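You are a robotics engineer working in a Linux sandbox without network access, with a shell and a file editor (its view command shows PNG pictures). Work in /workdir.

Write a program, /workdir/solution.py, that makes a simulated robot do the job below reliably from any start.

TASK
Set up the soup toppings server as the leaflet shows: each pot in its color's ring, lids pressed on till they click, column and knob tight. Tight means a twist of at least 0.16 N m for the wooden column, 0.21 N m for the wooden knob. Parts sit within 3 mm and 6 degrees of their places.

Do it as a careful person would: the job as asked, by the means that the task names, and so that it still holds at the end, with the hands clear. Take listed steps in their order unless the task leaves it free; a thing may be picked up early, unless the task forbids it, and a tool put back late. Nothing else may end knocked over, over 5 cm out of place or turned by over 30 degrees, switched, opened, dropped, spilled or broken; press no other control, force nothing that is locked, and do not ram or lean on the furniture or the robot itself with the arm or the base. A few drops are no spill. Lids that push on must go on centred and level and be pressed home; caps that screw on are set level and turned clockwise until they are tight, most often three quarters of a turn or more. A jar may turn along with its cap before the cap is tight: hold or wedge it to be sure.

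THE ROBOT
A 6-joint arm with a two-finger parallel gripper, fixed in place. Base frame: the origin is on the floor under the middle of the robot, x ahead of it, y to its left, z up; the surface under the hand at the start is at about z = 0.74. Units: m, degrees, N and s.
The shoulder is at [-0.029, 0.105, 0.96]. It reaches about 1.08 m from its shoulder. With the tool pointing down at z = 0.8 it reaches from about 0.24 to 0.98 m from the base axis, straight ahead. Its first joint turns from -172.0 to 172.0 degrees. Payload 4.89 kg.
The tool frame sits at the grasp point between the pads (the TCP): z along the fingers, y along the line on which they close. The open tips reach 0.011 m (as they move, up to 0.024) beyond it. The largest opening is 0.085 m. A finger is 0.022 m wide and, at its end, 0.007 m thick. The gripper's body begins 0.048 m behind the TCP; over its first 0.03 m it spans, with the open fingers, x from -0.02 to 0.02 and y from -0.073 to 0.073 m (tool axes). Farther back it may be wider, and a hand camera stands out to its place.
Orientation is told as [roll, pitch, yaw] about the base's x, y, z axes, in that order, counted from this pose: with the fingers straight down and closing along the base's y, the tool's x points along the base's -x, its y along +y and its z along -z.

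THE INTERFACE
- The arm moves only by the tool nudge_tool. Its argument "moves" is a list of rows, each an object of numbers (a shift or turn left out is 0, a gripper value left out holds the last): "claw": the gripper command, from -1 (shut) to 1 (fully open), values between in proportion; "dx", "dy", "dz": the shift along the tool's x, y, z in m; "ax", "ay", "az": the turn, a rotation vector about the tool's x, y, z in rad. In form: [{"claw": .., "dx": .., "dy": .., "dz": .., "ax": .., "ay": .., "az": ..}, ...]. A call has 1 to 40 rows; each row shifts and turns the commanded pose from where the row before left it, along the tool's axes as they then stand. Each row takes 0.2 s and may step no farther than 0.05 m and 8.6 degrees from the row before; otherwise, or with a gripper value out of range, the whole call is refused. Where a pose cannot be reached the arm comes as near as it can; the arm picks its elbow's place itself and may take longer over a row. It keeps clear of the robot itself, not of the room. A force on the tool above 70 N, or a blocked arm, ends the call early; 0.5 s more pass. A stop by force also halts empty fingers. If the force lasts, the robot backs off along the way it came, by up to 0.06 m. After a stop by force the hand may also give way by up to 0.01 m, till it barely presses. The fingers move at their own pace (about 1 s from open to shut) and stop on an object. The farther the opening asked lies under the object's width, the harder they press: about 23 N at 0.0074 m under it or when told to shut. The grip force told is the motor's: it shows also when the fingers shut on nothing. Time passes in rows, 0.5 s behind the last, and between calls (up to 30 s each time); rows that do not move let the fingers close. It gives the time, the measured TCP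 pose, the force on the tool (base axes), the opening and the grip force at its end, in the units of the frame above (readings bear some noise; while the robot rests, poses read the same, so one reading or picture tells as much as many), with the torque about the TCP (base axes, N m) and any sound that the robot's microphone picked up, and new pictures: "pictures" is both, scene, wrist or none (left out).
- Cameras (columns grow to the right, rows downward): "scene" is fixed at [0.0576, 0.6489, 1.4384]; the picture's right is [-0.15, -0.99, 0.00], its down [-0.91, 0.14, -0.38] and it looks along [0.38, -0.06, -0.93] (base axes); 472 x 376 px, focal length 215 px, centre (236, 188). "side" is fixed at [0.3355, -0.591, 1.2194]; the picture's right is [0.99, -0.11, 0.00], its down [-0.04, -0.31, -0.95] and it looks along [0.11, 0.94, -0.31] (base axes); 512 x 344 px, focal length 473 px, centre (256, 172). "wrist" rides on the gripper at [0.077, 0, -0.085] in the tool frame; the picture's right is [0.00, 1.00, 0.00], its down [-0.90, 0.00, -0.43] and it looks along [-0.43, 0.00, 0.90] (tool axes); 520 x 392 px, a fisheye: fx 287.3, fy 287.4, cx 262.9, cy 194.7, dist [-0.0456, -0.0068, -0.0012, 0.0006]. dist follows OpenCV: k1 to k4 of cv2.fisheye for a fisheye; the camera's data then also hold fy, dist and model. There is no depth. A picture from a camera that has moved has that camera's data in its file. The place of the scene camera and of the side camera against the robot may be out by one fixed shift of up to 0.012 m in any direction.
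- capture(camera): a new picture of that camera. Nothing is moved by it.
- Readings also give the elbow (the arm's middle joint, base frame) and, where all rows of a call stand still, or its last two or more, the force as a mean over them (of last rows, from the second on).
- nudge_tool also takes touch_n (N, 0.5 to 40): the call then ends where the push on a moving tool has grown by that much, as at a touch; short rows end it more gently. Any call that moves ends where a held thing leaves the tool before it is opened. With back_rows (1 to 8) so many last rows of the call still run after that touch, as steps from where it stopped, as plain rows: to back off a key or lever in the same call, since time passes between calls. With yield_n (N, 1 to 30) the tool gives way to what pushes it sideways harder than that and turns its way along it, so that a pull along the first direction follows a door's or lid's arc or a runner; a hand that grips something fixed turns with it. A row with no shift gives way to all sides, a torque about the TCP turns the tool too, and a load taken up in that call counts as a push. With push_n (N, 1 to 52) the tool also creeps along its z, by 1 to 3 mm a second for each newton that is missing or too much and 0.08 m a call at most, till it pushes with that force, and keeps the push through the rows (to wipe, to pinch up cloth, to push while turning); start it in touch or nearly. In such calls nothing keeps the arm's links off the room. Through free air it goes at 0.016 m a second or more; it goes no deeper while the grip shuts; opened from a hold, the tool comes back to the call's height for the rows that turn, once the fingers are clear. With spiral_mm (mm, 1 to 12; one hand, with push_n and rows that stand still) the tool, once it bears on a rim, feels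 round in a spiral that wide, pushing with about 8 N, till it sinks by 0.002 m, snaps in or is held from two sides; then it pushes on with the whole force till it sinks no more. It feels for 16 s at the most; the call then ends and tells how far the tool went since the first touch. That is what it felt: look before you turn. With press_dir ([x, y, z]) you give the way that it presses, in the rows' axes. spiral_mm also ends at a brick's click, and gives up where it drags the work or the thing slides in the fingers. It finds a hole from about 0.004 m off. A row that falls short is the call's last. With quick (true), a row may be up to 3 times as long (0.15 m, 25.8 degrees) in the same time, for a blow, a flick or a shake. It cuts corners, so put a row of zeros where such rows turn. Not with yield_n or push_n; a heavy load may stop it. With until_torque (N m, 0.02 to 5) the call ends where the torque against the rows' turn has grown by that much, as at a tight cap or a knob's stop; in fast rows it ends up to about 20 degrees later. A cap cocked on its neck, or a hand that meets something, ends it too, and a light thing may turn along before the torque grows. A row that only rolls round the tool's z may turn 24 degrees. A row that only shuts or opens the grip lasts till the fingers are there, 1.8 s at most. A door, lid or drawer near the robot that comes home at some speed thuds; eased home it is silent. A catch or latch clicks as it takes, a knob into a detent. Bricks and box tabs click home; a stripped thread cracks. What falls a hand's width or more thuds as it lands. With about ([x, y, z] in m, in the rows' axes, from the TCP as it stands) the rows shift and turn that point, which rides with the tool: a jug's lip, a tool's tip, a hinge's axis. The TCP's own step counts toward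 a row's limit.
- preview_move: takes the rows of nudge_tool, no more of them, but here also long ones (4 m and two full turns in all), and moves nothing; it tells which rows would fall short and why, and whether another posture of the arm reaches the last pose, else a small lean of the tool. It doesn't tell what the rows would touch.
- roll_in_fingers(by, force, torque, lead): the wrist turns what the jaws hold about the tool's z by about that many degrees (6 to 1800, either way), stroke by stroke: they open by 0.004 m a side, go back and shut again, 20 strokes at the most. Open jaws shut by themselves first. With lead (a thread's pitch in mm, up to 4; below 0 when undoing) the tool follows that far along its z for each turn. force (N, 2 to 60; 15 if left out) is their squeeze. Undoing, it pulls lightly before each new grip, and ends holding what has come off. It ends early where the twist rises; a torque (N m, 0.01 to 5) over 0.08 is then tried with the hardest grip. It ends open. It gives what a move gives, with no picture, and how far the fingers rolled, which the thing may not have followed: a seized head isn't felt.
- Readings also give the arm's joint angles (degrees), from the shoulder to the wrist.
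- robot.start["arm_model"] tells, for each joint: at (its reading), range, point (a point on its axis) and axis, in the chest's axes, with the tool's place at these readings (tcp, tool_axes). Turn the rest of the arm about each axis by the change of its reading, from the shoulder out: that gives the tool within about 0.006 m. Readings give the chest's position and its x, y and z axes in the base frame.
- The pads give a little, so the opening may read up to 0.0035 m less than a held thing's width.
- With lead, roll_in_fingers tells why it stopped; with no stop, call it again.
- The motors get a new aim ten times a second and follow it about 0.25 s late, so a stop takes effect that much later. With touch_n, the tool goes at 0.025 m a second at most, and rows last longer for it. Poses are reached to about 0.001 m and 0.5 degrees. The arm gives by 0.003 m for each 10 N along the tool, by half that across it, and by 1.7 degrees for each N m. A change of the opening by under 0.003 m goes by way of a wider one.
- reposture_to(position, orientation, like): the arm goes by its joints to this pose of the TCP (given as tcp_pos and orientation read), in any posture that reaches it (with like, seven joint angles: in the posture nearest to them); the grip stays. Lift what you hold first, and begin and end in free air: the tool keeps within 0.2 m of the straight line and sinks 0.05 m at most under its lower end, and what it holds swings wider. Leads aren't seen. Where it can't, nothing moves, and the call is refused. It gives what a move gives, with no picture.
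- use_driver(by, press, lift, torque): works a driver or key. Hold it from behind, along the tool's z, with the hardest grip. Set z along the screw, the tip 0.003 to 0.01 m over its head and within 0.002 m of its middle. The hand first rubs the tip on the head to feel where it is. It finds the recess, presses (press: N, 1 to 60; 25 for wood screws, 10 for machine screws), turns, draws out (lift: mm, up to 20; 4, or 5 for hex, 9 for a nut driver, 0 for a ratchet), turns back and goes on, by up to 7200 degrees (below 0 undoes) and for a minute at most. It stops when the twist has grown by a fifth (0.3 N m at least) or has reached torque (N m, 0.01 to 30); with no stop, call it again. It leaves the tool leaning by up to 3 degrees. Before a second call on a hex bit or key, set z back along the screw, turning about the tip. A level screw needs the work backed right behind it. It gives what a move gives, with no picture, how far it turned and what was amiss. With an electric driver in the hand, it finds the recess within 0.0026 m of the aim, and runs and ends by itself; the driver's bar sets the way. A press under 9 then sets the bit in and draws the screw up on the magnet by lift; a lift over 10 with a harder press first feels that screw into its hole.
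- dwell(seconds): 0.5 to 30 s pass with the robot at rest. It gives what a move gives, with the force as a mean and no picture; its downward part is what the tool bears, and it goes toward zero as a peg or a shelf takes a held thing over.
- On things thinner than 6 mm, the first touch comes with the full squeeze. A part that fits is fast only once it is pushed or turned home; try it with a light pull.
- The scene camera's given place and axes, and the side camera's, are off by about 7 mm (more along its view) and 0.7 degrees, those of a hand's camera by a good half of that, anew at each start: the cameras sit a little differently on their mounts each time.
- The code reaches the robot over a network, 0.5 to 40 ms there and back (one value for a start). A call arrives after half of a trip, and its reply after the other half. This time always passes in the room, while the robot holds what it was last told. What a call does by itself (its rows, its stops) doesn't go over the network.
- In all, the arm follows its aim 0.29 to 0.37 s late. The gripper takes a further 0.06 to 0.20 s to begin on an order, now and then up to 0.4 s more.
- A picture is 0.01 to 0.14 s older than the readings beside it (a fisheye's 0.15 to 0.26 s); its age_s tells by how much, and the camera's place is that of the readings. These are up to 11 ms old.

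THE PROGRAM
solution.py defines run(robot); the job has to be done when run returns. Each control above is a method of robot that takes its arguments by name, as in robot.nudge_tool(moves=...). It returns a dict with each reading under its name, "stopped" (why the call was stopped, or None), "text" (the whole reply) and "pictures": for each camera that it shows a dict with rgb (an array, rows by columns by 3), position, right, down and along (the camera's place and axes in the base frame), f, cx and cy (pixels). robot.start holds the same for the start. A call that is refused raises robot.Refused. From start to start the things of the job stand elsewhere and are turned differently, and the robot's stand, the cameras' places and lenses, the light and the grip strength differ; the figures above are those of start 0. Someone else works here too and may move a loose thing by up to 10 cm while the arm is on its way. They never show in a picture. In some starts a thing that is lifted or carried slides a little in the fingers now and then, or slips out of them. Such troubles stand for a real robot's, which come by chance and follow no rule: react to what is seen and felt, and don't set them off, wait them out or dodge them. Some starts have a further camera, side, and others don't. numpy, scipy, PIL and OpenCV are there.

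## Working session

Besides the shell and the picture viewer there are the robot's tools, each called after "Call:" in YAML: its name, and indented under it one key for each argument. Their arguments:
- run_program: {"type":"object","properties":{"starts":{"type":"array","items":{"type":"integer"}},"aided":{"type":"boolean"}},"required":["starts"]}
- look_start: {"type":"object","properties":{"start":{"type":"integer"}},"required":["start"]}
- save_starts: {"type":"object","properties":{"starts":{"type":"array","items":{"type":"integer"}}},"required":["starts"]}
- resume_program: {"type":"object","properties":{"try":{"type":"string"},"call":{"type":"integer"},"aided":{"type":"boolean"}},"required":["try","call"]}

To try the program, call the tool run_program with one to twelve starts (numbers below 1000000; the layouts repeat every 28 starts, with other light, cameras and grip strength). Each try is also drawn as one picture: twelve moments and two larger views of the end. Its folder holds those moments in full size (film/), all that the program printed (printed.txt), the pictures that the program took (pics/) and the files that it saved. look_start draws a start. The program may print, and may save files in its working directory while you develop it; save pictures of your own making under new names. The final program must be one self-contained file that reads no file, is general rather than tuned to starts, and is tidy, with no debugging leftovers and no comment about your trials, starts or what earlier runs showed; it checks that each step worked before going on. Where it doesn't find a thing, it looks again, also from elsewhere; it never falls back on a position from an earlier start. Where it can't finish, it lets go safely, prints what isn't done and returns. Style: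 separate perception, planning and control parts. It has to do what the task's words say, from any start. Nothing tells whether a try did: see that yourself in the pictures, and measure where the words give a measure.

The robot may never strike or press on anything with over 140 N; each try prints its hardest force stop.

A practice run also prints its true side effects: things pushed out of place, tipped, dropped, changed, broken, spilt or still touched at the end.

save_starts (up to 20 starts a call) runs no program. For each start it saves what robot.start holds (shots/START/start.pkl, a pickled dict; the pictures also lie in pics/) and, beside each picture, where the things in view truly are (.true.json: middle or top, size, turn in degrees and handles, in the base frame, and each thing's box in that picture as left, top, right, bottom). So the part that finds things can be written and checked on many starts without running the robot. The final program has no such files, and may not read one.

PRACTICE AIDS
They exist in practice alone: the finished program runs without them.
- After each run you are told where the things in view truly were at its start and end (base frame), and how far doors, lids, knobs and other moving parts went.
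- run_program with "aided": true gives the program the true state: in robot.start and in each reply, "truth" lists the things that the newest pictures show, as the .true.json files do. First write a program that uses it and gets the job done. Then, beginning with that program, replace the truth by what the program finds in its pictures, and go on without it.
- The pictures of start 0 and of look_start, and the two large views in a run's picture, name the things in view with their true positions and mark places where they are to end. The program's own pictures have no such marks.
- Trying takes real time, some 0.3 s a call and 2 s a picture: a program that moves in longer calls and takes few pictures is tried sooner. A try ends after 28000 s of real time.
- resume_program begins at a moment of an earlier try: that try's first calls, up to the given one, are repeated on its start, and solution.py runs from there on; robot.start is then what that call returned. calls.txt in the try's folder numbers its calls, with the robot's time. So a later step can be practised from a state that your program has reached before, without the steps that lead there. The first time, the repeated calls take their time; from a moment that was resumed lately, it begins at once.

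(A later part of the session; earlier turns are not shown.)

View /workdir/v/v1.png

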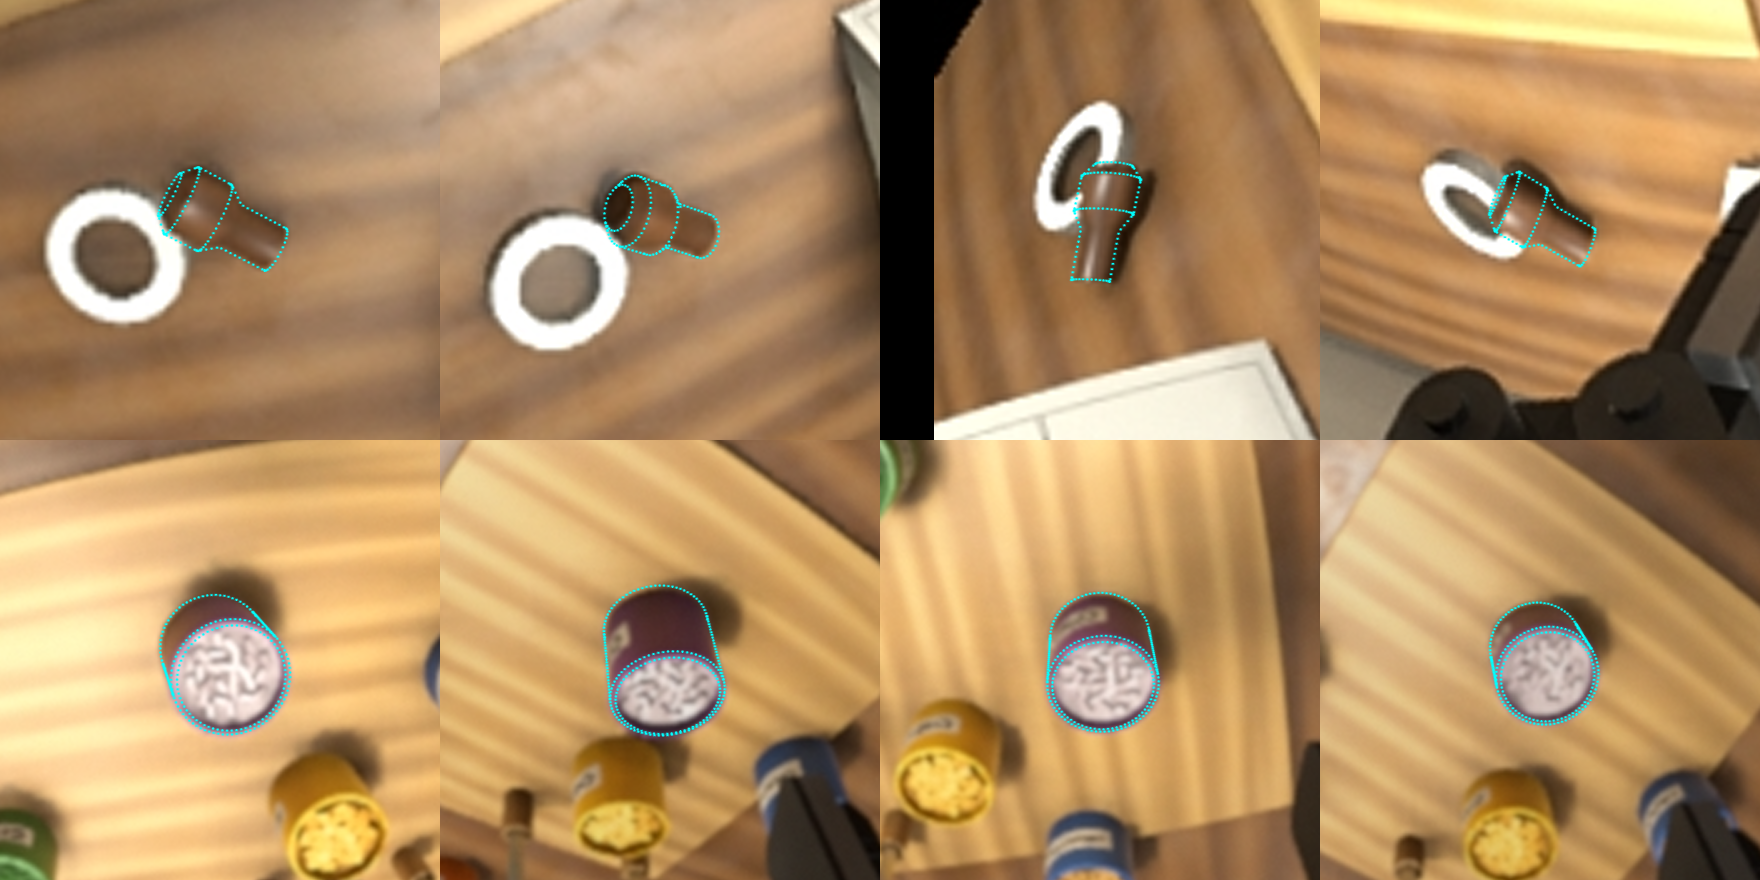

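```bash
cd /workdir; wc -l src/*.py; cat build.sh dbg.sh var.sh; ls runs | tail -30; df -h /workdir | tail -1
```

```text
    21 src/a_head.py
   187 src/b_geometry.py
   150 src/c_parts.py
   255 src/d_camera.py
   594 src/e_find.py
    81 src/g_kinematics.py
   308 src/h_planner.py
   114 src/i_control.py
   182 src/k_lookout.py
   453 src/m_task.py
  2345 total
#!/bin/bash
cd /workdir; cat src/[a-z]_*.py > solution.py; cp solution.py sol.py
#!/bin/bash
cd /workdir; ./build.sh; cat dbg_head.py >> solution.py; python3 -m py_compile solution.py
#!/bin/bash
# usage: var.sh "{0:'A',...}"
cd /workdir; ./dbg.sh
python3 - "$1" >> solution.py <<'P'
import sys,pickle
V=eval(sys.argv[1]); print('VARIANT=',V); print('STARTS=',list(V))
print('HOMES=np.array(',[[round(float(x),4) for x in pickle.load(open(f'shots/{s}/start.pkl','rb'))['tcp_pos']] for s in V],')')
P
cat variant.py >> solution.py; python3 -m py_compile solution.py
016_start10
016_start13
016_start14
016_start17
016_start2
016_start21
017_start13
017_start14
017_start17
017_start18
017_start2
017_start20
017_start21
017_start22
017_start23
017_start24
017_start25
017_start26
018_start1
018_start10
018_start12
018_start14
018_start4
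018_start7
019_start10
019_start12
019_start14
019_start2
019_start5
019_start9
/dev/vda        252G  4.7G   77G   6% /
```

```bash
cd /workdir; cat src/a_head.py src/b_geometry.py src/c_parts.py
```

```text
"""Assembles the soup toppings server in the leaflet's order.

Parts of this file:
  geometry     poses and the shapes of the parts
  perception   finding and measuring the parts in the pictures
  planning     grasps, view points and clearances
  control      arm and gripper moves
  task         the assembly steps, each with its checks

Lengths are in metres, angles in degrees, poses are 4 x 4 matrices in the base frame.
"""
import copy
import dataclasses
import functools
import itertools

import cv2
import numpy as np
from scipy.optimize import linear_sum_assignment
from scipy.spatial.transform import Rotation


# ======================================================================================
# Geometry
# ======================================================================================

UP = np.array([0.0, 0.0, 1.0])


def unit(v):
    v = np.asarray(v, float)
    return v / np.maximum(np.linalg.norm(v, axis=-1, keepdims=True), 1e-12)


def wrap(angle, period=360.0):
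    return (angle + period / 2) % period - period / 2


def heading(angle):
    return np.array([np.cos(np.radians(angle)), np.sin(np.radians(angle)), 0.0])


def bearing(v):
    return float(np.degrees(np.arctan2(v[1], v[0])))


def angle_between(a, b):
    return float(np.degrees(np.arccos(np.clip(unit(a) @ unit(b), -1, 1))))


def frame(position=(0, 0, 0), axes=None):
    pose = np.eye(4)
    pose[:3, 3] = position
    if axes is not None:
        pose[:3, :3] = axes
    return pose


def shift(x=0.0, y=0.0, z=0.0):
    return frame((x, y, z))


def turn(axis, angle):
    return frame(axes=Rotation.from_euler(axis, angle, degrees=True).as_matrix())


def swing(a, b):
    """The smallest rotation matrix that takes direction a to direction b."""
    return Rotation.from_rotvec(unit(np.cross(a, b)) * np.radians(angle_between(a, b))).as_matrix()


def inverse(pose):
    return frame(-pose[:3, :3].T @ pose[:3, 3], pose[:3, :3].T)


def apply(pose, points):
    return np.asarray(points, float) @ pose[:3, :3].T + pose[:3, 3]


def place_of(pose):
    return pose[:3, 3].copy()


def tilt_of(pose):
    return angle_between(pose[:3, 2], UP)


def lean_of(pose):
    """How far the pose's z is from the vertical, either way up."""
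    return abs(wrap(tilt_of(pose), 180))


def yaw_of(pose):
    return bearing(pose[:3, 0])


def moved(pose, offset):
    """The pose shifted along the base's axes."""
    return frame(pose[:3, 3] + offset, pose[:3, :3])


def flat_distance(a, b):
    return float(np.hypot(*(np.asarray(a)[:2] - np.asarray(b)[:2])))


def circle(radius, height=0.0, count=24):
    return np.array([radius * heading(360 * i / count) + height * UP for i in range(count)])


class Shape:
    """A solid of revolution, given by its outline (radius, height) in millimetres.

    rims are the outline's corners that show as circles; sides are the outline's
    segments that show as silhouettes. Both default to all of them. A shape that is
    not opaque only bounds a slimmer thing beyond its last side, and is taken to hide nothing.
    """

    CELL = 0.00025
    MARGIN = 0.1

    def __init__(self, outline, rims=None, sides=None, opaque=True):
        self.outline, self.opaque = np.array(outline, float) / 1000, opaque
        count = len(outline)
        self.rims = [i for i in range(count) if outline[i][0] > 0] if rims is None else rims
        rising = [i for i in range(count - 1) if outline[i + 1][1] > outline[i][1] and outline[i][0] > 0]
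        self.sides = rising if sides is None else sides
        self.radius, self.height = self.outline.max(axis=0)
        self.foot = self.outline[:, 1].min()
        self.hull = np.concatenate([circle(r, h, 16) for r, h in self.outline])
        self.core = self.hull if opaque else self.hull[:16 * (max(self.sides) + 2)]
        cells = (self.outline - (0, self.foot - self.MARGIN)) / self.CELL
        air = np.ones((cells.max(axis=0) + self.MARGIN / self.CELL)[::-1].astype(int), np.uint8)
        cv2.fillPoly(air, [np.round(cells * 16).astype(np.int32)], 0, shift=4)
        self.field = cv2.distanceTransform(air, cv2.DIST_L2, cv2.DIST_MASK_PRECISE) * self.CELL

    @property
    def overturned(self):
        """The solid's pose when it is turned upside down in its own place."""
        return shift(z=self.height + self.foot) @ turn("x", 180)

    @property
    def stubby(self):
        return self.height < 4 * self.radius

    def distance(self, points):
        """How far points in the solid's own frame are from it: 0 inside, MARGIN or more if far."""
        r = (np.hypot(points[..., 0], points[..., 1]) / self.CELL + 0.5).astype(int)
        h = ((points[..., 2] - self.foot + self.MARGIN) / self.CELL + 0.5).astype(int)
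        rows, cols = self.field.shape
        return self.field[np.clip(h, 0, rows - 1), np.minimum(r, cols - 1)]

    def hides(self, points, eye):
        """Which points the solid hides from the eye (all in the solid's own frame)."""
        rays = unit(eye - points)
        middle = np.array([0, 0, (self.height + self.foot) / 2])
        reach = np.hypot(self.radius, self.height - middle[2])
        along = np.sum((middle - points) * rays, axis=1)
        half = np.sqrt(np.maximum(reach ** 2 - np.sum((middle - points) ** 2, axis=1) + along ** 2, 0))
        near = (half > 0) & (along + half > 0) & self.opaque
        start = np.maximum(along - half, 0)[near, None]
        steps = start + ((along + half)[near, None] - start) * np.linspace(0, 1, 48) ** 1.4
        hidden = np.zeros(len(points), bool)
        hidden[near] = self.distance(points[near, None] + steps[..., None] * rays[near, None]).min(axis=1) == 0
        return hidden

    def edges(self, eye, spacing):
        """Points on the edges as seen from the eye, with their tangents and outward directions."""
        found = []
        for i in self.rims:
            r, h = self.outline[i]
            a = np.linspace(0, 2 * np.pi, max(12, int(2 * np.pi * r / spacing)), endpoint=False)
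            radial = np.c_[np.cos(a), np.sin(a), 0 * a]
            before = unit(self.outline[i] - self.outline[i - 1])
            after = unit(self.outline[(i + 1) % len(self.outline)] - self.outline[i])
            out_h, out_r = unit(before + after) * (-1, 1)
            found.append((r * radial + h * UP, np.cross(UP, radial), out_r * radial + abs(out_h) * UP))
        for i in self.sides:
            (r0, h0), (r1, h1) = self.outline[i], self.outline[i + 1]
            slope = (r1 - r0) / (h1 - h0)
            cosine = (r0 + slope * (eye[2] - h0)) / max(np.hypot(eye[0], eye[1]), 1e-9)
            count = int(np.hypot(r1 - r0, h1 - h0) / spacing)
            if abs(cosine) > 0.95 or count < 1:
                continue
            h = h0 + (h1 - h0) * (np.arange(count)[:, None] + 0.5) / count
            for sign in (-1, 1):
                radial = heading(bearing(eye) + sign * np.degrees(np.arccos(cosine)))
                ones = np.ones((count, 1))
                found.append(((r0 + slope * (h - h0)) * radial + h * UP,
                              ones * unit(slope * radial + UP), ones * unit(radial - slope * UP)))
        return [np.concatenate(column) for column in zip(*found)]


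def lying_stance(shape, yaw):
    """The pose of a solid that lies with its middle at the origin and its top toward the yaw."""
    return turn("z", yaw) @ turn("y", 90) @ shift(z=-shape.height / 2)


def tube(inner, outer, height, **options):
    return Shape([(inner, 0), (outer, 0), (outer, height), (inner, height)], **options)


def body_of(shape):
    """A body is a list of shapes, each with its pose in the body."""
    return [(shape, np.eye(4))]


def solids_of(body, pose):
    return [(shape, pose @ local) for shape, local in body]


# ======================================================================================
# The parts and the scene
# ======================================================================================

# The server's frame lies in the middle of its top, with x toward the yellow ring.
# In the leaflet the pots' labels face its -y, and the spoons' bowls spread along its x.
TABLE_GUESS = 0.74
BOARD = 0.008
SLAB_HEIGHT = 0.022
SLAB = Shape([(0, -22), (113, -22), (113, -1), (112.2, 0), (0, 0)], rims=[3], sides=[])
STUD = Shape([(0, 0), (2.5, 0), (2.5, 10), (0, 10)], rims=[], sides=[])
RING = tube(26, 29.3, 10)
SOCKET = tube(6.2, 8.5, 28, rims=[2, 3])
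RING_PLACES = [shift(*0.0732 * heading(60 * i)) for i in range(6)]
SOCKET_PLACES = [shift(*0.0982 * heading(90 + 120 * i)) for i in range(3)]
SERVER = body_of(SLAB) + body_of(STUD) + [(RING, p) for p in RING_PLACES] + [(SOCKET, p) for p in SOCKET_PLACES]
HUES = {"yellow": 42, "green": 112, "red": 359, "blue": 216, "orange": 22, "purple": 288}

# Each part's frame lies in the middle of its foot.
SHAPES = {
    "pot": Shape([(0, 0), (25, 0), (24.9, 46.2), (22.6, 47.5), (22.6, 42), (0, 42)], rims=[1, 2, 3], sides=[1]),
    "lid": Shape([(26, 0), (29.3, 0), (29.3, 1), (29.3, 9), (28.5, 9.7), (17.5, 9.7), (17.5, 8), (26, 8)],
                 rims=[2, 4, 5], sides=[2]),
    "column": Shape([(0, 0), (12, 0), (12, 105), (2.5, 105), (2.5, 121), (0, 121)], rims=[1, 2, 4]),
    "dish": Shape([(3.3, 0), (34, 0), (50.2, 22), (46, 22), (30, 4), (3.3, 4)], rims=[2, 5], sides=[]),
    "knob": Shape([(0, 0), (9, 0), (9, 20), (14, 27), (14, 41), (9, 46), (0, 46)], rims=[1, 3, 4, 5]),
    "spoon": Shape([(0, 0), (4.4, 0), (4.4, 66), (2, 68), (2, 84), (11.5, 93), (11.5, 106), (0, 115)],
                   rims=[1], sides=[1, 3], opaque=False),
}
COUNTS = {"pot": 6, "lid": 6, "dish": 1, "column": 1, "spoon": 3, "knob": 1}
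RING_PLAY = 0.001
LID_SEAT = 0.0402
STACK_SEATS = {"column": 0.0, "dish": 0.105, "knob": 0.109}
THREAD_PITCH = 0.001
HOLDER = tube(6.3, 8.8, 28, rims=[1, 2, 3], sides=[1])
LABEL_ARC = 118.0
BOWL_CENTRE, BOWL_RADII = np.array([0, -0.0023, 0.1003]), np.array([0.011, 0.0041, 0.015])

# The leaflet's frame lies in the middle of its lower edge, with x pointing behind it.
LEAFLET_WIDTH, LEAFLET_LENGTH = 0.42, 0.305
LEAFLET_SLOPE = turn("y", 29.0)[:3, 2]


@dataclasses.dataclass(eq=False)
class Part:
    kind: str
    pose: np.ndarray
    colour: str = ""
    views: list = dataclasses.field(default_factory=list)
    match: float = 0.0
    in_holder: bool = False
    placed: bool = False
    strayed: bool = False    # it has been found elsewhere, and may be either way up

    @property
    def name(self):
        return f"{self.colour} {self.kind}".strip()

    @property
    def shape(self):
        return SHAPES[self.kind]

    @property
    def body(self):
        return body_of(self.shape) + (body_of(HOLDER) if self.in_holder else [])

    @property
    def middle(self):
        return apply(self.pose, self.shape.height / 2 * UP)

    @property
    def lowest(self):
        return apply(self.pose, self.shape.core)[:, 2].min()

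    @property
    def lying(self):
        return lean_of(self.pose) > 45

    @property
    def upside_down(self):
        return tilt_of(self.pose) > 135


@dataclasses.dataclass
class Scene:
    """What is known of the things on the table."""
    server: np.ndarray
    leaflet: np.ndarray = None
    parts: list = dataclasses.field(default_factory=list)
    holders: list = dataclasses.field(default_factory=list)      # where spoons have been taken from
    clearings: list = dataclasses.field(default_factory=list)    # where broad parts have stood level

    @property
    def table(self):
        return self.server[2, 3] - SLAB_HEIGHT

    def all_of(self, kind):
        return [part for part in self.parts if part.kind == kind]

    def loose(self, kind):
        return [part for part in self.all_of(kind) if not part.placed]

    def move_server(self, pose):
        for part in self.parts:
            if part.placed:
                part.pose = pose @ inverse(self.server) @ part.pose
        self.server = pose

    def vacate(self, part):
        """Notes that the part is gone from its place, which is now free."""
        if part.in_holder:
            self.holders.append(part.pose)
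        elif part.shape.radius > 0.02 and lean_of(part.pose) < 1 and part.lowest < self.table + BOARD + 0.002:
            self.clearings.append(shift(*part.pose[:2, 3], part.lowest))
        part.in_holder, part.placed, part.views = False, False, []

    def solids(self, without=None):
        found = solids_of(SERVER, self.server)
        for part in self.parts:
            if part is not without:
                found += solids_of(part.body, part.pose)
        return found + [(HOLDER, pose) for pose in self.holders]

    def leaflet_distance(self, points):
        """How far points are from the leaflet, which stands like a tent."""
        if self.leaflet is None:
            return np.full(points.shape[:-1], np.inf)
        x, y, z = np.moveaxis(apply(inverse(self.leaflet), points), -1, 0)
        back, _, top = LEAFLET_LENGTH * LEAFLET_SLOPE
        face = (np.abs(x - back) - back) * LEAFLET_SLOPE[2] + z * LEAFLET_SLOPE[0]
        return np.hypot(np.maximum(np.maximum(face, z - top), 0), np.maximum(np.abs(y) - LEAFLET_WIDTH / 2, 0))


def fingertip_reach(opening):
    """How far the fingertips stand beyond the TCP; they advance as the linkage closes."""
    return float(np.interp(opening, [0, 0.024, 0.049, 0.058, 0.07, 0.085],
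                           [0.0243, 0.0240, 0.0212, 0.0193, 0.0162, 0.0108]))


def gripper_boxes(opening):
    """Boxes (low corner, high corner) in the tool frame that cover what the gripper hides."""
    half, tip = opening / 2, fingertip_reach(opening)
    boxes = [((-0.038, -0.04, -0.14), (0.038, 0.04, -0.095)), ((-0.021, -0.073, -0.095), (0.021, 0.073, -0.05))]
    for y0, y1, x, z0, z1 in ((half + 0.0005, half + 0.009, 0.012, tip - 0.04, tip + 0.001),
                              (half + 0.002, half + 0.016, 0.012, tip - 0.04, tip - 0.006),
                              (half * 0.7, half + 0.033, 0.017, -0.06, tip - 0.038)):
        boxes += [((-x, y0, z0), (x, y1, z1)), ((-x, -y1, z0), (x, -y0, z1))]
    return np.array(boxes)
```

```bash
cd /workdir; cat src/d_camera.py
```

```text
# ======================================================================================
# Perception: cameras and edge fitting
# ======================================================================================

class View:
    """One picture with its camera. For the hand camera, mount corrects the camera's given pose."""

    def __init__(self, picture, tool=None, opening=None, mount=None):
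        self.rgb = np.asarray(picture["rgb"])
        self.image = cv2.GaussianBlur(self.rgb.astype(np.float32), (0, 0), 0.6)
        axes = np.array([picture["right"], picture["down"], picture["along"]], float).T
        self.given = frame(picture["position"], Rotation.from_matrix(axes).as_matrix())
        self.mount = np.eye(4) if mount is None else mount
        self.focal = np.array([picture["f"], picture.get("fy", picture["f"])], float)
        self.centre = np.array([picture["cx"], picture["cy"]], float)
        self.dist = picture["dist"] if picture.get("model") == "fisheye" else None
        self.tool, self.opening = tool, opening

    def free(self):
        """The pixels that show the room, not the gripper or the lens's rim."""
        rows, cols = self.rgb.shape[:2]
        pixels = np.mgrid[:rows:4, :cols:4][::-1].transpose(1, 2, 0) + 1.5
        free = self.in_picture(pixels, 2) & ~self.behind_gripper(self.eye + self.rays(pixels))
        free = cv2.erode(free.astype(np.float32), np.ones((3, 3)))
        return cv2.resize(free, (cols, rows), interpolation=cv2.INTER_NEAREST)

    def masked(self, solids):
        """This view without the pixels that the solids cover."""
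        view = copy.copy(self)
        view.free = self.free.copy()
        for shape, pose in solids:
            pixels = self.project(apply(pose, shape.hull))
            if self.in_picture(pixels).any():
                cv2.fillConvexPoly(view.free, cv2.convexHull(pixels.astype(np.int32)), 0)
        return view

    def from_tool(self):
        """This view with the tool's frame in place of the base frame."""
        view = copy.copy(self)
        view.given, view.tool = inverse(self.tool) @ self.given, np.eye(4)
        return view

    @property
    def pose(self):
        return self.given @ self.mount

    @property
    def eye(self):
        return place_of(self.pose)

    def _bend(self, theta):
        square = theta * theta
        k = self.dist
        return 1 + square * (k[0] + square * (k[1] + square * (k[2] + square * k[3])))

    def project(self, points):
        q = apply(inverse(self.pose), points)
        if self.dist is None:
            scale = 1 / np.maximum(q[..., 2], 1e-3)
        else:
            r = np.maximum(np.hypot(q[..., 0], q[..., 1]), 1e-9)
            theta = np.minimum(np.arctan2(r, q[..., 2]), 1.6)
            scale = theta * self._bend(theta) / r
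        return self.centre + self.focal * q[..., :2] * scale[..., None]

    def rays(self, pixels):
        xy = (np.asarray(pixels, float) - self.centre) / self.focal
        if self.dist is None:
            depth = np.ones(xy.shape[:-1])
        else:
            bent = np.maximum(np.linalg.norm(xy, axis=-1), 1e-9)
            theta = bent
            for _ in range(8):
                theta = bent / self._bend(theta)
            depth = bent / np.tan(theta)
        return unit(np.concatenate([xy, depth[..., None]], axis=-1)) @ self.pose[:3, :3].T

    def on_level(self, pixels, z):
        """Where the pixels' rays meet the level plane at height z."""
        rays = self.rays(pixels)
        return self.eye + rays * ((z - self.eye[2]) / np.minimum(rays[..., 2:], -1e-3))

    def in_picture(self, pixels, margin=4):
        rows, cols = self.rgb.shape[:2]
        inside = ((pixels >= margin) & (pixels <= (cols - 1 - margin, rows - 1 - margin))).all(axis=-1)
        if self.dist is not None:
            inside &= np.linalg.norm(pixels - self.centre, axis=-1) < 0.98 * self.focal[0] - margin
        return inside

    def behind_gripper(self, points):
        """Which points the gripper hides."""
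        hidden = np.zeros(points.shape[:-1], bool)
        if self.tool is None:
            return hidden
        to_tool = inverse(self.tool)
        eye = apply(to_tool, self.eye)
        spans = apply(to_tool, points) - eye
        spans = np.where(np.abs(spans) < 1e-9, 1e-9, spans)
        for low, high in gripper_boxes(self.opening):
            a, b = (low - eye) / spans, (high - eye) / spans
            enter, leave = np.minimum(a, b).max(axis=-1), np.maximum(a, b).min(axis=-1)
            hidden |= (enter < leave) & (enter < 1) & (leave > 0)
        return hidden

    def shows(self, points, margin=4):
        return self.in_picture(self.project(points), margin) & ~self.behind_gripper(points)

    def sample(self, pixels, image=None):
        """The picture's values at any array of pixel positions."""
        image = self.image if image is None else image
        flat = pixels.reshape(-1, 2).astype(np.float32)
        grid = np.zeros((len(flat) // 1024 + 1, 1024, 2), np.float32)
        grid.reshape(-1, 2)[:len(flat)] = flat
        values = cv2.remap(image, grid, None, cv2.INTER_LINEAR, borderMode=cv2.BORDER_REPLICATE)
        return values.reshape((-1,) + image.shape[2:])[:len(flat)].reshape(pixels.shape[:-1] + image.shape[2:])


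def visible_edges(body, pose, view, others=(), spacing=0.002):
    """The edge points of a body (shapes with their poses in it) that the view shows, with tangents."""
    solids = solids_of(body, pose)
    points, tangents, outward = [], [], []
    for shape, where in solids:
        if shape.rims or shape.sides:
            p, t, n = shape.edges(apply(inverse(where), view.eye), spacing)
            points.append(apply(where, p))
            tangents.append(t @ where[:3, :3].T)
            outward.append(n @ where[:3, :3].T)
    points, tangents, outward = map(np.concatenate, (points, tangents, outward))
    keep = view.shows(points)
    lifted = points + 0.0005 * outward
    for shape, where in solids + list(others):
        back = inverse(where)
        keep[keep] = ~shape.hides(apply(back, lifted[keep]), apply(back, view.eye))
    return points[keep], tangents[keep]


class EdgeProbe:
    """The colour edges that cross the normals of a body's projected outline in one view."""

    STEP = 0.5

    def __init__(self, view, points, tangents, reach, contrast):
        self.view, self.points = view, points
        pixels = view.project(points)
        along = unit(view.project(points + 1e-4 * tangents) - pixels)
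        normals = along[:, ::-1] * (1, -1)
        # Pixels that an edge moves along its normal for each metre that its point moves.
        self.gain = np.stack([np.sum((view.project(points + 1e-4 * axis) - pixels) * normals, axis=1)
                              for axis in np.eye(3)], axis=1) / 1e-4
        self.steps = np.arange(-reach, reach + self.STEP / 2, self.STEP)
        wide = np.arange(-reach - 1, reach + 1 + self.STEP / 2, self.STEP)
        line = pixels[:, None] + wide[None, :, None] * normals[:, None]
        left, middle, right = (view.sample(line + side * along[:, None]) for side in (-1.2, 0, 1.2))
        mean = (left + middle + right) / 3
        light = np.sqrt(np.clip(mean[:, 1:-1].mean(axis=2), 30, None) / 120)
        across = np.linalg.norm(mean[:, 2:] - mean[:, :-2], axis=2) / light
        askew = np.linalg.norm(right - left, axis=2)[:, 1:-1] / 2.4 / light
        a, b, c = across[:, :-2], across[:, 1:-1], across[:, 2:]
        peak = (b >= a) & (b > c)
        self.offsets = self.steps + self.STEP * np.where(peak, (a - c) / np.minimum(a - 2 * b + c, -1e-6) / 2, 0)
        clear = np.maximum(b - 1.5 * askew[:, 1:-1], 0)
        self.strength = np.where(peak, clear ** 2 / (clear ** 2 + contrast ** 2), 0)
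        self.strength *= np.sqrt(b / np.maximum(b.max(axis=1, keepdims=True), 1e-6)) * 0.5 + 0.5

    def pull(self, offsets, blur):
        """Toward which offset each point is drawn from its present one, and how firmly."""
        weights = self.strength * np.exp(-0.5 * ((self.offsets - offsets[:, None]) / blur) ** 2)
        total = weights.sum(axis=1)
        return (weights * self.offsets).sum(axis=1) / (total + 1e-9), total / (total + 0.25)

    def support(self, offsets, blur):
        """The mean edge strength for each row of candidate offsets."""
        kernel = np.exp(-0.5 * ((self.offsets[:, None] - self.steps[None, :, None]) / blur) ** 2)
        table = (kernel * self.strength[:, None]).max(axis=2)
        index = np.round((offsets - self.steps[0]) / self.STEP).astype(int)
        inside = (index >= 0) & (index < len(self.steps))
        return (table[np.arange(len(table)), np.clip(index, 0, len(self.steps) - 1)] * inside).sum(axis=-1)


def nudged(pose, change):
    """The pose shifted by change[:3] and turned about its origin by the rotation vector change[3:]."""
    return frame(place_of(pose) + change[:3], Rotation.from_rotvec(change[3:]).as_matrix() @ pose[:3, :3])


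def edge_probes(body, pose, views, reach, others=(), contrast=10.0, spacing=0.002):
    probes = []
    for view in views:
        points, tangents = visible_edges(body, pose, view, others, spacing)
        if len(points) > 3:
            probes.append(EdgeProbe(view, points, tangents, reach, contrast))
    return probes


def edge_score(body, pose, views, blur=0.9, **options):
    """The share of the body's outline that lies on edges of the pictures."""
    probes = edge_probes(body, pose, views, np.ceil(2 * blur + 1), **options)
    total = sum(len(p.points) for p in probes)
    return sum(p.support(np.zeros(len(p.points)), blur) for p in probes) / max(total, 30)


def fit_edges(body, pose, views, spread, blurs=(2.5, 1.5, 1.0, 0.7), mount_spread=None, prior=None, **options):
    """Moves the body onto the pictures' edges; returns its pose.

    spread is how far the pose may be from the prior: x, y, z in metres, then the turns about them
    in degrees. With mount_spread (metres, degrees) the views' camera mount is fitted too.
    """
    sigma = np.r_[spread[:3], np.radians(spread[3:])]
    if mount_spread is not None:
        sigma = np.r_[sigma, [mount_spread[0]] * 3, [np.radians(mount_spread[1])] * 3]
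    stiffness = 1 / np.maximum(sigma, 1e-7) ** 2
    prior = pose if prior is None else prior
    for blur in blurs:
        probes = edge_probes(body, pose, views, np.ceil(2.5 * blur + 1), **options)
        if not probes:
            break
        jacobians = []
        for p in probes:
            columns = [p.gain, np.cross(p.points - place_of(pose), p.gain)]
            if mount_spread is not None:
                axes = p.view.given[:3, :3]
                columns += [-p.gain @ axes, -np.cross(p.points - p.view.eye, p.gain) @ axes]
            jacobians.append(np.hstack(columns))
        away = np.r_[place_of(pose) - place_of(prior), Rotation.from_matrix(pose[:3, :3] @ prior[:3, :3].T).as_rotvec()]
        if mount_spread is not None:
            mount = views[0].mount
            away = np.r_[away, place_of(mount), Rotation.from_matrix(mount[:3, :3]).as_rotvec()]
        change = np.zeros(len(sigma))
        for _ in range(10):
            normal, right = np.diag(stiffness), -stiffness * away
            for p, jacobian in zip(probes, jacobians):
                target, weight = p.pull(jacobian @ change, blur)
                weighted = jacobian.T * weight / (2.0 + blur ** 2)
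                normal, right = normal + weighted @ jacobian, right + weighted @ target
            change = np.linalg.solve(normal, right)
        pose = nudged(pose, change[:6])
        if mount_spread is not None:
            mount = nudged(views[0].mount, change[6:])
            for view in views:
                view.mount = mount
    return pose


def slide_search(body, pose, views, span, step=0.001, axes=np.eye(3)[:2], blur=1.2, **options):
    """The body's pose after the best shift along the given axes, each by up to span."""
    nearest = min(np.linalg.norm(view.eye - place_of(pose)) / view.focal[0] for view in views)
    probes = edge_probes(body, pose, views, np.ceil(1.5 * span / nearest + 2), **options)
    ticks = np.arange(-span, span + step / 2, step)
    shifts = np.array(list(itertools.product(ticks, repeat=len(axes)))) @ axes
    if not probes:
        return pose
    score = sum(p.support(shifts @ p.gain.T, blur) for p in probes)
    return moved(pose, shifts[np.argmax(score)])
```

```bash
cd /workdir; sed -n 1,330p src/e_find.py
```

```text
# ======================================================================================
# Perception: finding and measuring the things
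# ======================================================================================

def ramp(values, low, high):
    return np.clip((values - low) / (high - low), 0, 1)


def to_hsv(rgb):
    """Hue in degrees, saturation and value from 0 to 1."""
    flat = np.asarray(rgb, np.float32).reshape(-1, 1, 3) / 255
    return np.moveaxis(cv2.cvtColor(flat, cv2.COLOR_RGB2HSV).reshape(np.shape(rgb)), -1, 0)


def chroma(rgb):
    """The colour without its brightness."""
    levels = np.log(rgb + 8)
    return levels - levels.mean(axis=-1, keepdims=True)


def paleness(rgb):
    _, saturation, value = to_hsv(rgb)
    return ramp(saturation, 0.36, 0.22) * ramp(value, 0.15, 0.3)


def tint(rgb, colour):
    """How much each pixel has the colour's hue."""
    hue, saturation, _ = to_hsv(rgb)
    width = {"yellow": 10, "orange": 9, "red": 12}.get(colour, 30)
    return np.exp(-0.5 * (wrap(hue - HUES[colour]) / width) ** 2) * ramp(saturation, 0.12, 0.4)


def wood_colour(view):
    rgb = view.image[::5, ::5][view.free[::5, ::5] > 0]
    hue, saturation, value = to_hsv(rgb)
    wood = (hue > 10) & (hue < 45) & (saturation > 0.3) & (saturation < 0.75) & (value > 0.2)
    return np.median(rgb[wood] if wood.sum() > 20 else rgb, axis=0)


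def relative_levels(view):
    """The logarithm of each pixel's colour over that of the table's wood."""
    return np.log((view.image + 8) / (wood_colour(view) + 8)).astype(np.float32)


def vividness(view):
    hue, _, value = to_hsv(view.image)
    white = paleness(view.image) * ramp(value, 0.45, 0.65) * ramp(np.abs(wrap(hue - HUES["purple"])), 60, 90)
    apart = np.linalg.norm(chroma(view.image) - chroma(wood_colour(view)), axis=2)
    return ramp(apart, 0.12, 0.35) * (1 - white)


def whiteness(view):
    return relative_levels(view)[..., 2]


def darkness(view):
    """How much darker each pixel is than the wood round it."""
    grey = np.array([0.3, 0.59, 0.11])
    around = np.minimum(cv2.medianBlur((view.rgb @ grey).astype(np.uint8), 51), 1.15 * wood_colour(view) @ grey)
    return ramp(np.log((around + 8) / (view.image @ grey + 8)), 0.05, 0.6)


def dark_wood(view):
    """How much each pixel is both darker and redder than the wood round it; a shadow is only darker."""
    red, green, _ = cv2.split(cv2.GaussianBlur(view.image, (0, 0), 1.0) + 4)
    ratio = np.clip(300 * np.log(red / green), 0, 255).astype(np.uint8)
    return np.sqrt(darkness(view) * ramp((ratio.astype(float) - cv2.medianBlur(ratio, 51)) / 300, 0.01, 0.11))


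def greyness(view):
    """How much less coloured each pixel is than the wood round it."""
    saturation = to_hsv(view.image)[1]
    return ramp(cv2.medianBlur((255 * saturation).astype(np.uint8), 51) / 255 - saturation, 0.05, 0.3)


@functools.lru_cache(maxsize=32)
def woodiness(view):
    apart = np.linalg.norm(chroma(view.image) - chroma(wood_colour(view)), axis=2)
    return ramp(relative_levels(view).mean(axis=2), -0.9, -0.6) * ramp(apart, 0.4, 0.25)


class Plan:
    """A square grid on the table, onto which pictures are laid as if seen from above."""

    COARSE = 8

    def __init__(self, centre, half, cell=0.0025):
        self.cell = cell
        count = int(np.ceil(2 * half / cell / self.COARSE))
        ticks = (np.arange(count) - (count - 1) / 2) * cell * self.COARSE
        self.coarse = np.stack(np.meshgrid(centre[0] + ticks, centre[1] + ticks), axis=-1)
        self.xy = self.fine(self.coarse)

    def fine(self, values):
        return cv2.resize(values.astype(np.float32), None, fx=self.COARSE, fy=self.COARSE)

    def lay(self, view, image, z):
        """The image's values on the level z, and how well the view shows each cell."""
        points = np.dstack([self.coarse, np.full(self.coarse.shape[:2], z)])
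        pixels = self.fine(view.project(points))
        steepness = self.fine(unit(points - view.eye)[..., 2] ** 4)
        return (cv2.remap(image.astype(np.float32), pixels, None, cv2.INTER_LINEAR),
                cv2.remap(view.free, pixels, None, cv2.INTER_NEAREST) * steepness)

    def offsets(self, radius):
        """The places (x, y, 0) of a kernel's cells."""
        size = int(radius / self.cell) + 2
        y, x = np.mgrid[-size:size + 1, -size:size + 1] * self.cell
        return np.dstack([x, y, 0 * x])

    @staticmethod
    def _filter(values, kernel):
        return cv2.filter2D(values.astype(np.float32), -1, kernel.astype(np.float32), borderType=cv2.BORDER_CONSTANT)

    def mosaic(self, views, images, z):
        """The images laid on the level z: their weighted sum and the sum of the weights."""
        laid = [self.lay(view, image, z) for view, image in zip(views, images)]
        return sum(values * weight for values, weight in laid), sum(weight for _, weight in laid)

    def mean(self, mosaic, kernel):
        """The mosaic's mean over the kernel's area round every cell."""
        return self._filter(mosaic[0], kernel) / (self._filter(mosaic[1], kernel) + 0.03 * kernel.sum())

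    def band(self, inner, outer):
        radius = np.linalg.norm(self.offsets(outer), axis=2)
        return (radius >= inner) & (radius <= outer)

    def quarters(self, inner, outer):
        x, y, _ = np.moveaxis(self.offsets(outer), 2, 0)
        return [self.band(inner, outer) & side for side in (x >= abs(y), -x >= abs(y), y >= abs(x), -y >= abs(x))]

    def circle_votes(self, views, images, z, size):
        """How much of a circle round each cell runs along edges of the pictures."""
        straight = diagonal = weight = 0
        for view, image in zip(views, images):
            values, w = self.lay(view, image, z)
            gx, gy = cv2.Sobel(values, -1, 1, 0, scale=1 / 8), cv2.Sobel(values, -1, 0, 1, scale=1 / 8)
            xx, yy, xy = (np.einsum("ijk,ijk->ij", a, b) for a, b in ((gx, gx), (gy, gy), (gx, gy)))
            scale = w / (xx + yy + 0.06 ** 2)
            straight, diagonal, weight = straight + (xx - yy) * scale, diagonal + 2 * xy * scale, weight + w
        x, y, _ = np.moveaxis(self.offsets(size + self.cell), 2, 0)
        radius, angle = np.hypot(x, y), np.arctan2(y, x)
        kernel = np.exp(-0.5 * ((radius - size) / (0.6 * self.cell)) ** 2)
        kernel /= kernel.sum()
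        votes = self._filter(straight, kernel * np.cos(2 * angle)) + self._filter(diagonal, kernel * np.sin(2 * angle))
        return votes / (self._filter(weight, kernel) + 0.15)

    def peaks(self, score, apart, least, count):
        """The cells with the highest scores, best first."""
        left, found = score.copy(), []
        while len(found) < count and left.max() > least:
            found.append(np.unravel_index(np.argmax(left), left.shape))
            left[np.linalg.norm(self.xy - self.xy[found[-1]], axis=-1) < apart] = -np.inf
        return found


RING_TOPS = np.array([apply(place, circle(0.0277, 0.008)) for place in RING_PLACES])


def ring_tints(pose, view):
    """How much of each ring has its own colour in the picture."""
    points = apply(pose, RING_TOPS)
    rgb, seen = view.sample(view.project(points)), view.shows(points)
    return np.array([np.mean(tint(rgb[i], colour) * seen[i]) for i, colour in enumerate(HUES)])


def find_server(view, table):
    """The server's rough pose from one picture, with a score; (None, 0) where it does not show."""
    plan = Plan(view.on_level(view.centre, table), 0.8, 0.004)
    pale = plan.mosaic([view], [paleness(view.image)], table + SLAB_HEIGHT)
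    contrast = plan.mean(pale, plan.band(0, 0.11)) - plan.mean(pale, plan.band(0.122, 0.145))
    best = None, 0.0
    for cell in plan.peaks(contrast, 0.08, 0.15, 5):
        pose = shift(*plan.xy[cell], table + SLAB_HEIGHT)
        for step, yaws in ((0.0, range(0, 360, 6)), (0.006, (-6, 0, 6)), (0.003, (-3, 0, 3)), (0.0015, (-1, 0, 1))):
            shifts = set(itertools.product((-step, 0, step), (-step, 0, step), (0,)))
            pose = max((moved(pose, s) @ turn("z", yaw) for s in sorted(shifts) for yaw in yaws),
                       key=lambda p: ring_tints(p, view).sum())
        score = float(np.sort(ring_tints(pose, view))[:4].mean())
        if score > best[1]:
            best = pose, score
    return best


def showing(views, server):
    """The views that show most of the server."""
    return [view for view in views if view.shows(apply(server, circle(SLAB.radius))).mean() > 0.6]


def fit_server(server, views, others):
    """The server's pose fitted to the views from a rough one."""
    server = slide_search(SERVER, server, views, 0.016, step=0.002, blur=2.5, spacing=0.004, others=others)
    return fit_edges(SERVER, server, views, (0.01, 0.01, 0, 0, 0, 3), (4, 2.5, 1.5, 1), spacing=0.004, others=others)


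def calibrate(server, views):
    """The server's pose and the hand camera's mount, fitted to views from several sides."""
    server = fit_edges(SERVER, server, views, (0.01, 0.01, 0.005, 0, 0, 3), blurs=(6, 4), spacing=0.004)
    server = fit_edges(SERVER, server, views, (0.01, 0.01, 0.01, 0, 0, 3), blurs=(4, 2.5, 1.5, 1, 0.7),
                       mount_spread=(0.004, 0.5), spacing=0.003)
    return server, views[0].mount


def server_is_at(server, view, others):
    """Whether a close view shows the server at this pose."""
    pose = fit_edges(SERVER, server, [view], (0.003, 0.003, 0, 0, 0, 2), (4, 2, 1), spacing=0.003, others=others)
    match = edge_score(SERVER, pose, [view], spacing=0.003, others=others)
    print("SERVER", np.round(place_of(inverse(server) @ pose) * 1000, 1), round(wrap(yaw_of(pose) - yaw_of(server)), 2), round(match, 2))
    return match > 0.25 and np.linalg.norm(apply(pose, RING_TOPS) - apply(server, RING_TOPS), axis=2).max() < 0.002


def find_leaflet(views, server, facing):
    """The pose of the leaflet that stands somewhere behind the server."""
    images = [(paleness(view.image) * ramp(whiteness(view), 0.3, 0.6)).astype(np.float32) for view in views]

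    def score(poses, inset):
        half = LEAFLET_WIDTH / 2
        lower = [(np.array([0, y, 0]), LEAFLET_SLOPE) for y in np.linspace(-0.9 * half, 0.9 * half, 8)]
        sides = [(s * LEAFLET_SLOPE + (0, side * half, 0), np.array([0, -side, 0]))
                 for s in (0.02, 0.05, 0.08) for side in (-1, 1)]
        points = np.array([[p + inset * inward, p - inset * inward] for p, inward in lower + sides])
        points = np.einsum("nij,pkj->npki", poses[:, :3, :3], points) + poses[:, None, None, :3, 3]
        total = count = 0
        for view, image in zip(views, images):
            pixels = view.project(points)
            values, seen = view.sample(pixels, image), view.sample(pixels, view.free).min(axis=2)
            seen *= view.in_picture(pixels).all(axis=2)
            total, count = total + (values[..., 0] - values[..., 1]) * seen, count + seen
        return (total / (count + 0.3)).mean(axis=1)

    pose = shift(*server[:2, 3], server[2, 3] - SLAB_HEIGHT) @ turn("z", facing) @ shift(0.28)
    for step, counts, twist, turns in ((0.02, (9, 11), 5.0, 6), (0.007, (3, 3), 1.5, 3), (0.002, (4, 4), 0.4, 4)):
        grid = itertools.product(*(range(-n, n + 1) for n in counts + (turns,)))
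        twists = {k: turn("z", k * twist) for k in range(-turns, turns + 1)}
        poses = np.array([pose @ shift(i * step, j * step) @ twists[k] for i, j, k in grid])
        pose = poses[np.argmax(score(poses, step + 0.002))]
    return pose


@dataclasses.dataclass
class Look:
    """How a kind of part stands out from the table."""
    feature: object
    bands: list               # height, the band that has the feature, and the bands that have not
    rim: tuple = ()           # radius and height of a clear circle
    may_lean: bool = False    # it may rest with one side on a board's edge
    lying: object = None      # its feature when it lies on its side, if it can
    may_flip: bool = False    # its outline tells when it is upside down
    contrast: float = 10.0    # the colour step that makes an edge
    match: float = 0.33       # the least share of its outline that must lie on edges


LOOKS = {
    "pot": Look(vividness, [(0.015, (0, 0.022), (0.035, 0.05)), (0.045, (0, 0.024), (0.03, 0.045))],
                (0.025, 0.0475), may_lean=True, lying=vividness),
    "lid": Look(whiteness, [(0.011, (0.019, 0.027), (0, 0.013), (0.034, 0.042))],
                (0.029, 0.010), may_lean=True, may_flip=True, match=0.4),
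    "dish": Look(whiteness, [(0.02, (0, 0.045), (0.056, 0.07))],
                 (0.05, 0.022), may_lean=True, may_flip=True, match=0.42),
    "column": Look(dark_wood, [(h, (0, 0.01), (0.018, 0.032)) for h in (0.015, 0.04, 0.065, 0.09)], lying=dark_wood),
    "spoon": Look(dark_wood, [(h, (0, 0.007), (0.012, 0.022)) for h in (0.01, 0.022)], lying=greyness, match=0.3),
    "knob": Look(dark_wood, [(0.01, (0, 0.009), (0.018, 0.03)), (0.03, (0, 0.013), (0.02, 0.032))],
                 (0.014, 0.036), lying=dark_wood, may_flip=True, contrast=5.0, match=0.36),
}


def free_cells(kind, views, plan, scene, without):
    """Where on the table a part of this kind may be, given the known things."""
    size = SHAPES[kind].radius
    wood = plan.mosaic(views, [woodiness(view) for view in views], scene.table)
    free = plan.mean(wood, plan.band(size + 0.004, size + 0.05)) > 0.3
    free &= scene.leaflet_distance(np.dstack([plan.xy, np.full(free.shape, scene.table)])) > 0.01
    for shape, pose in scene.solids(without):
        free &= np.linalg.norm(plan.xy - apply(pose, shape.height / 2 * UP)[:2], axis=2) > shape.radius + 0.006
    return free


def spot_standing(kind, views, plan, table, allowed, count):
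    """Rough poses where the pictures suggest a standing part of this kind, best first."""
    look = LOOKS[kind]
    features = [look.feature(view) for view in views]
    contrasts = []
    for height, inside, *outside in look.bands:
        mosaic = plan.mosaic(views, features, table + BOARD / 2 + height)
        areas = [plan.band(*band) for band in outside] if look.rim else plan.quarters(*outside[0])
        around = np.max([plan.mean(mosaic, area) for area in areas], axis=0)
        contrasts.append(np.clip(plan.mean(mosaic, plan.band(*inside)) - around, 0, 1))
    score = (np.mean(contrasts, axis=0) + np.min(contrasts, axis=0)) / 2
    if look.rim:
        levels = [relative_levels(view) for view in views]
        radius, height = look.rim
        votes = np.max([plan.circle_votes(views, levels, table + foot + height, radius) for foot in (0, BOARD)], axis=0)
        score = np.sqrt(cv2.dilate(score, np.ones((3, 3))) * np.maximum(votes, 0))
    return [shift(*plan.xy[cell], table + BOARD / 2) for cell in plan.peaks(score * allowed, 0.03, 0.1, count)]


def spot_lying(kind, views, plan, table, allowed, count):
    """The same for a part that lies on its side."""
    shape = SHAPES[kind]
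    level = table + BOARD / 2 + shape.core[:, 0].max()
    mosaic = plan.mosaic(views, [LOOKS[kind].lying(view) for view in views], level)
    offsets = plan.offsets(np.hypot(shape.height / 2, shape.radius) + 0.015)
    stances = [lying_stance(shape, yaw) for yaw in range(0, 360, 30 if shape.stubby else 6)]
    score, best = np.zeros(allowed.shape), np.zeros(allowed.shape, int)
    for i, stance in enumerate(stances):
        gap = shape.distance(apply(inverse(stance), offsets))
        contrast = plan.mean(mosaic, gap < 0.0005) - plan.mean(mosaic, (gap > 0.004) & (gap < 0.014))
        score, best = np.maximum(score, contrast), np.where(contrast > score, i, best)
    cells = plan.peaks(score * allowed, 0.04, max(0.15, 0.5 * (score * allowed).max()), count)
    print("LYING", [(np.round(plan.xy[c], 3), round(score[c], 2)) for c in cells])
    return [shift(*plan.xy[cell], level) @ stances[best[cell]] for cell in cells]


def best_views(part, views, count=5):
    """The nearest of the views that show the part."""
    shown = [view for view in views if view.shows(part.middle, 12)]
    return sorted(shown, key=lambda view: np.linalg.norm(view.eye - part.middle))[:count]


def neighbours(part, solids, reach=0.13):
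    return [(shape, pose) for shape, pose in solids if flat_distance(place_of(pose), part.middle) < reach + shape.radius]


def fit_options(part, others):
    return dict(others=neighbours(part, others), contrast=LOOKS[part.kind].contrast,
                spacing=0.002 if part.shape.radius > 0.02 else 0.0012)
```

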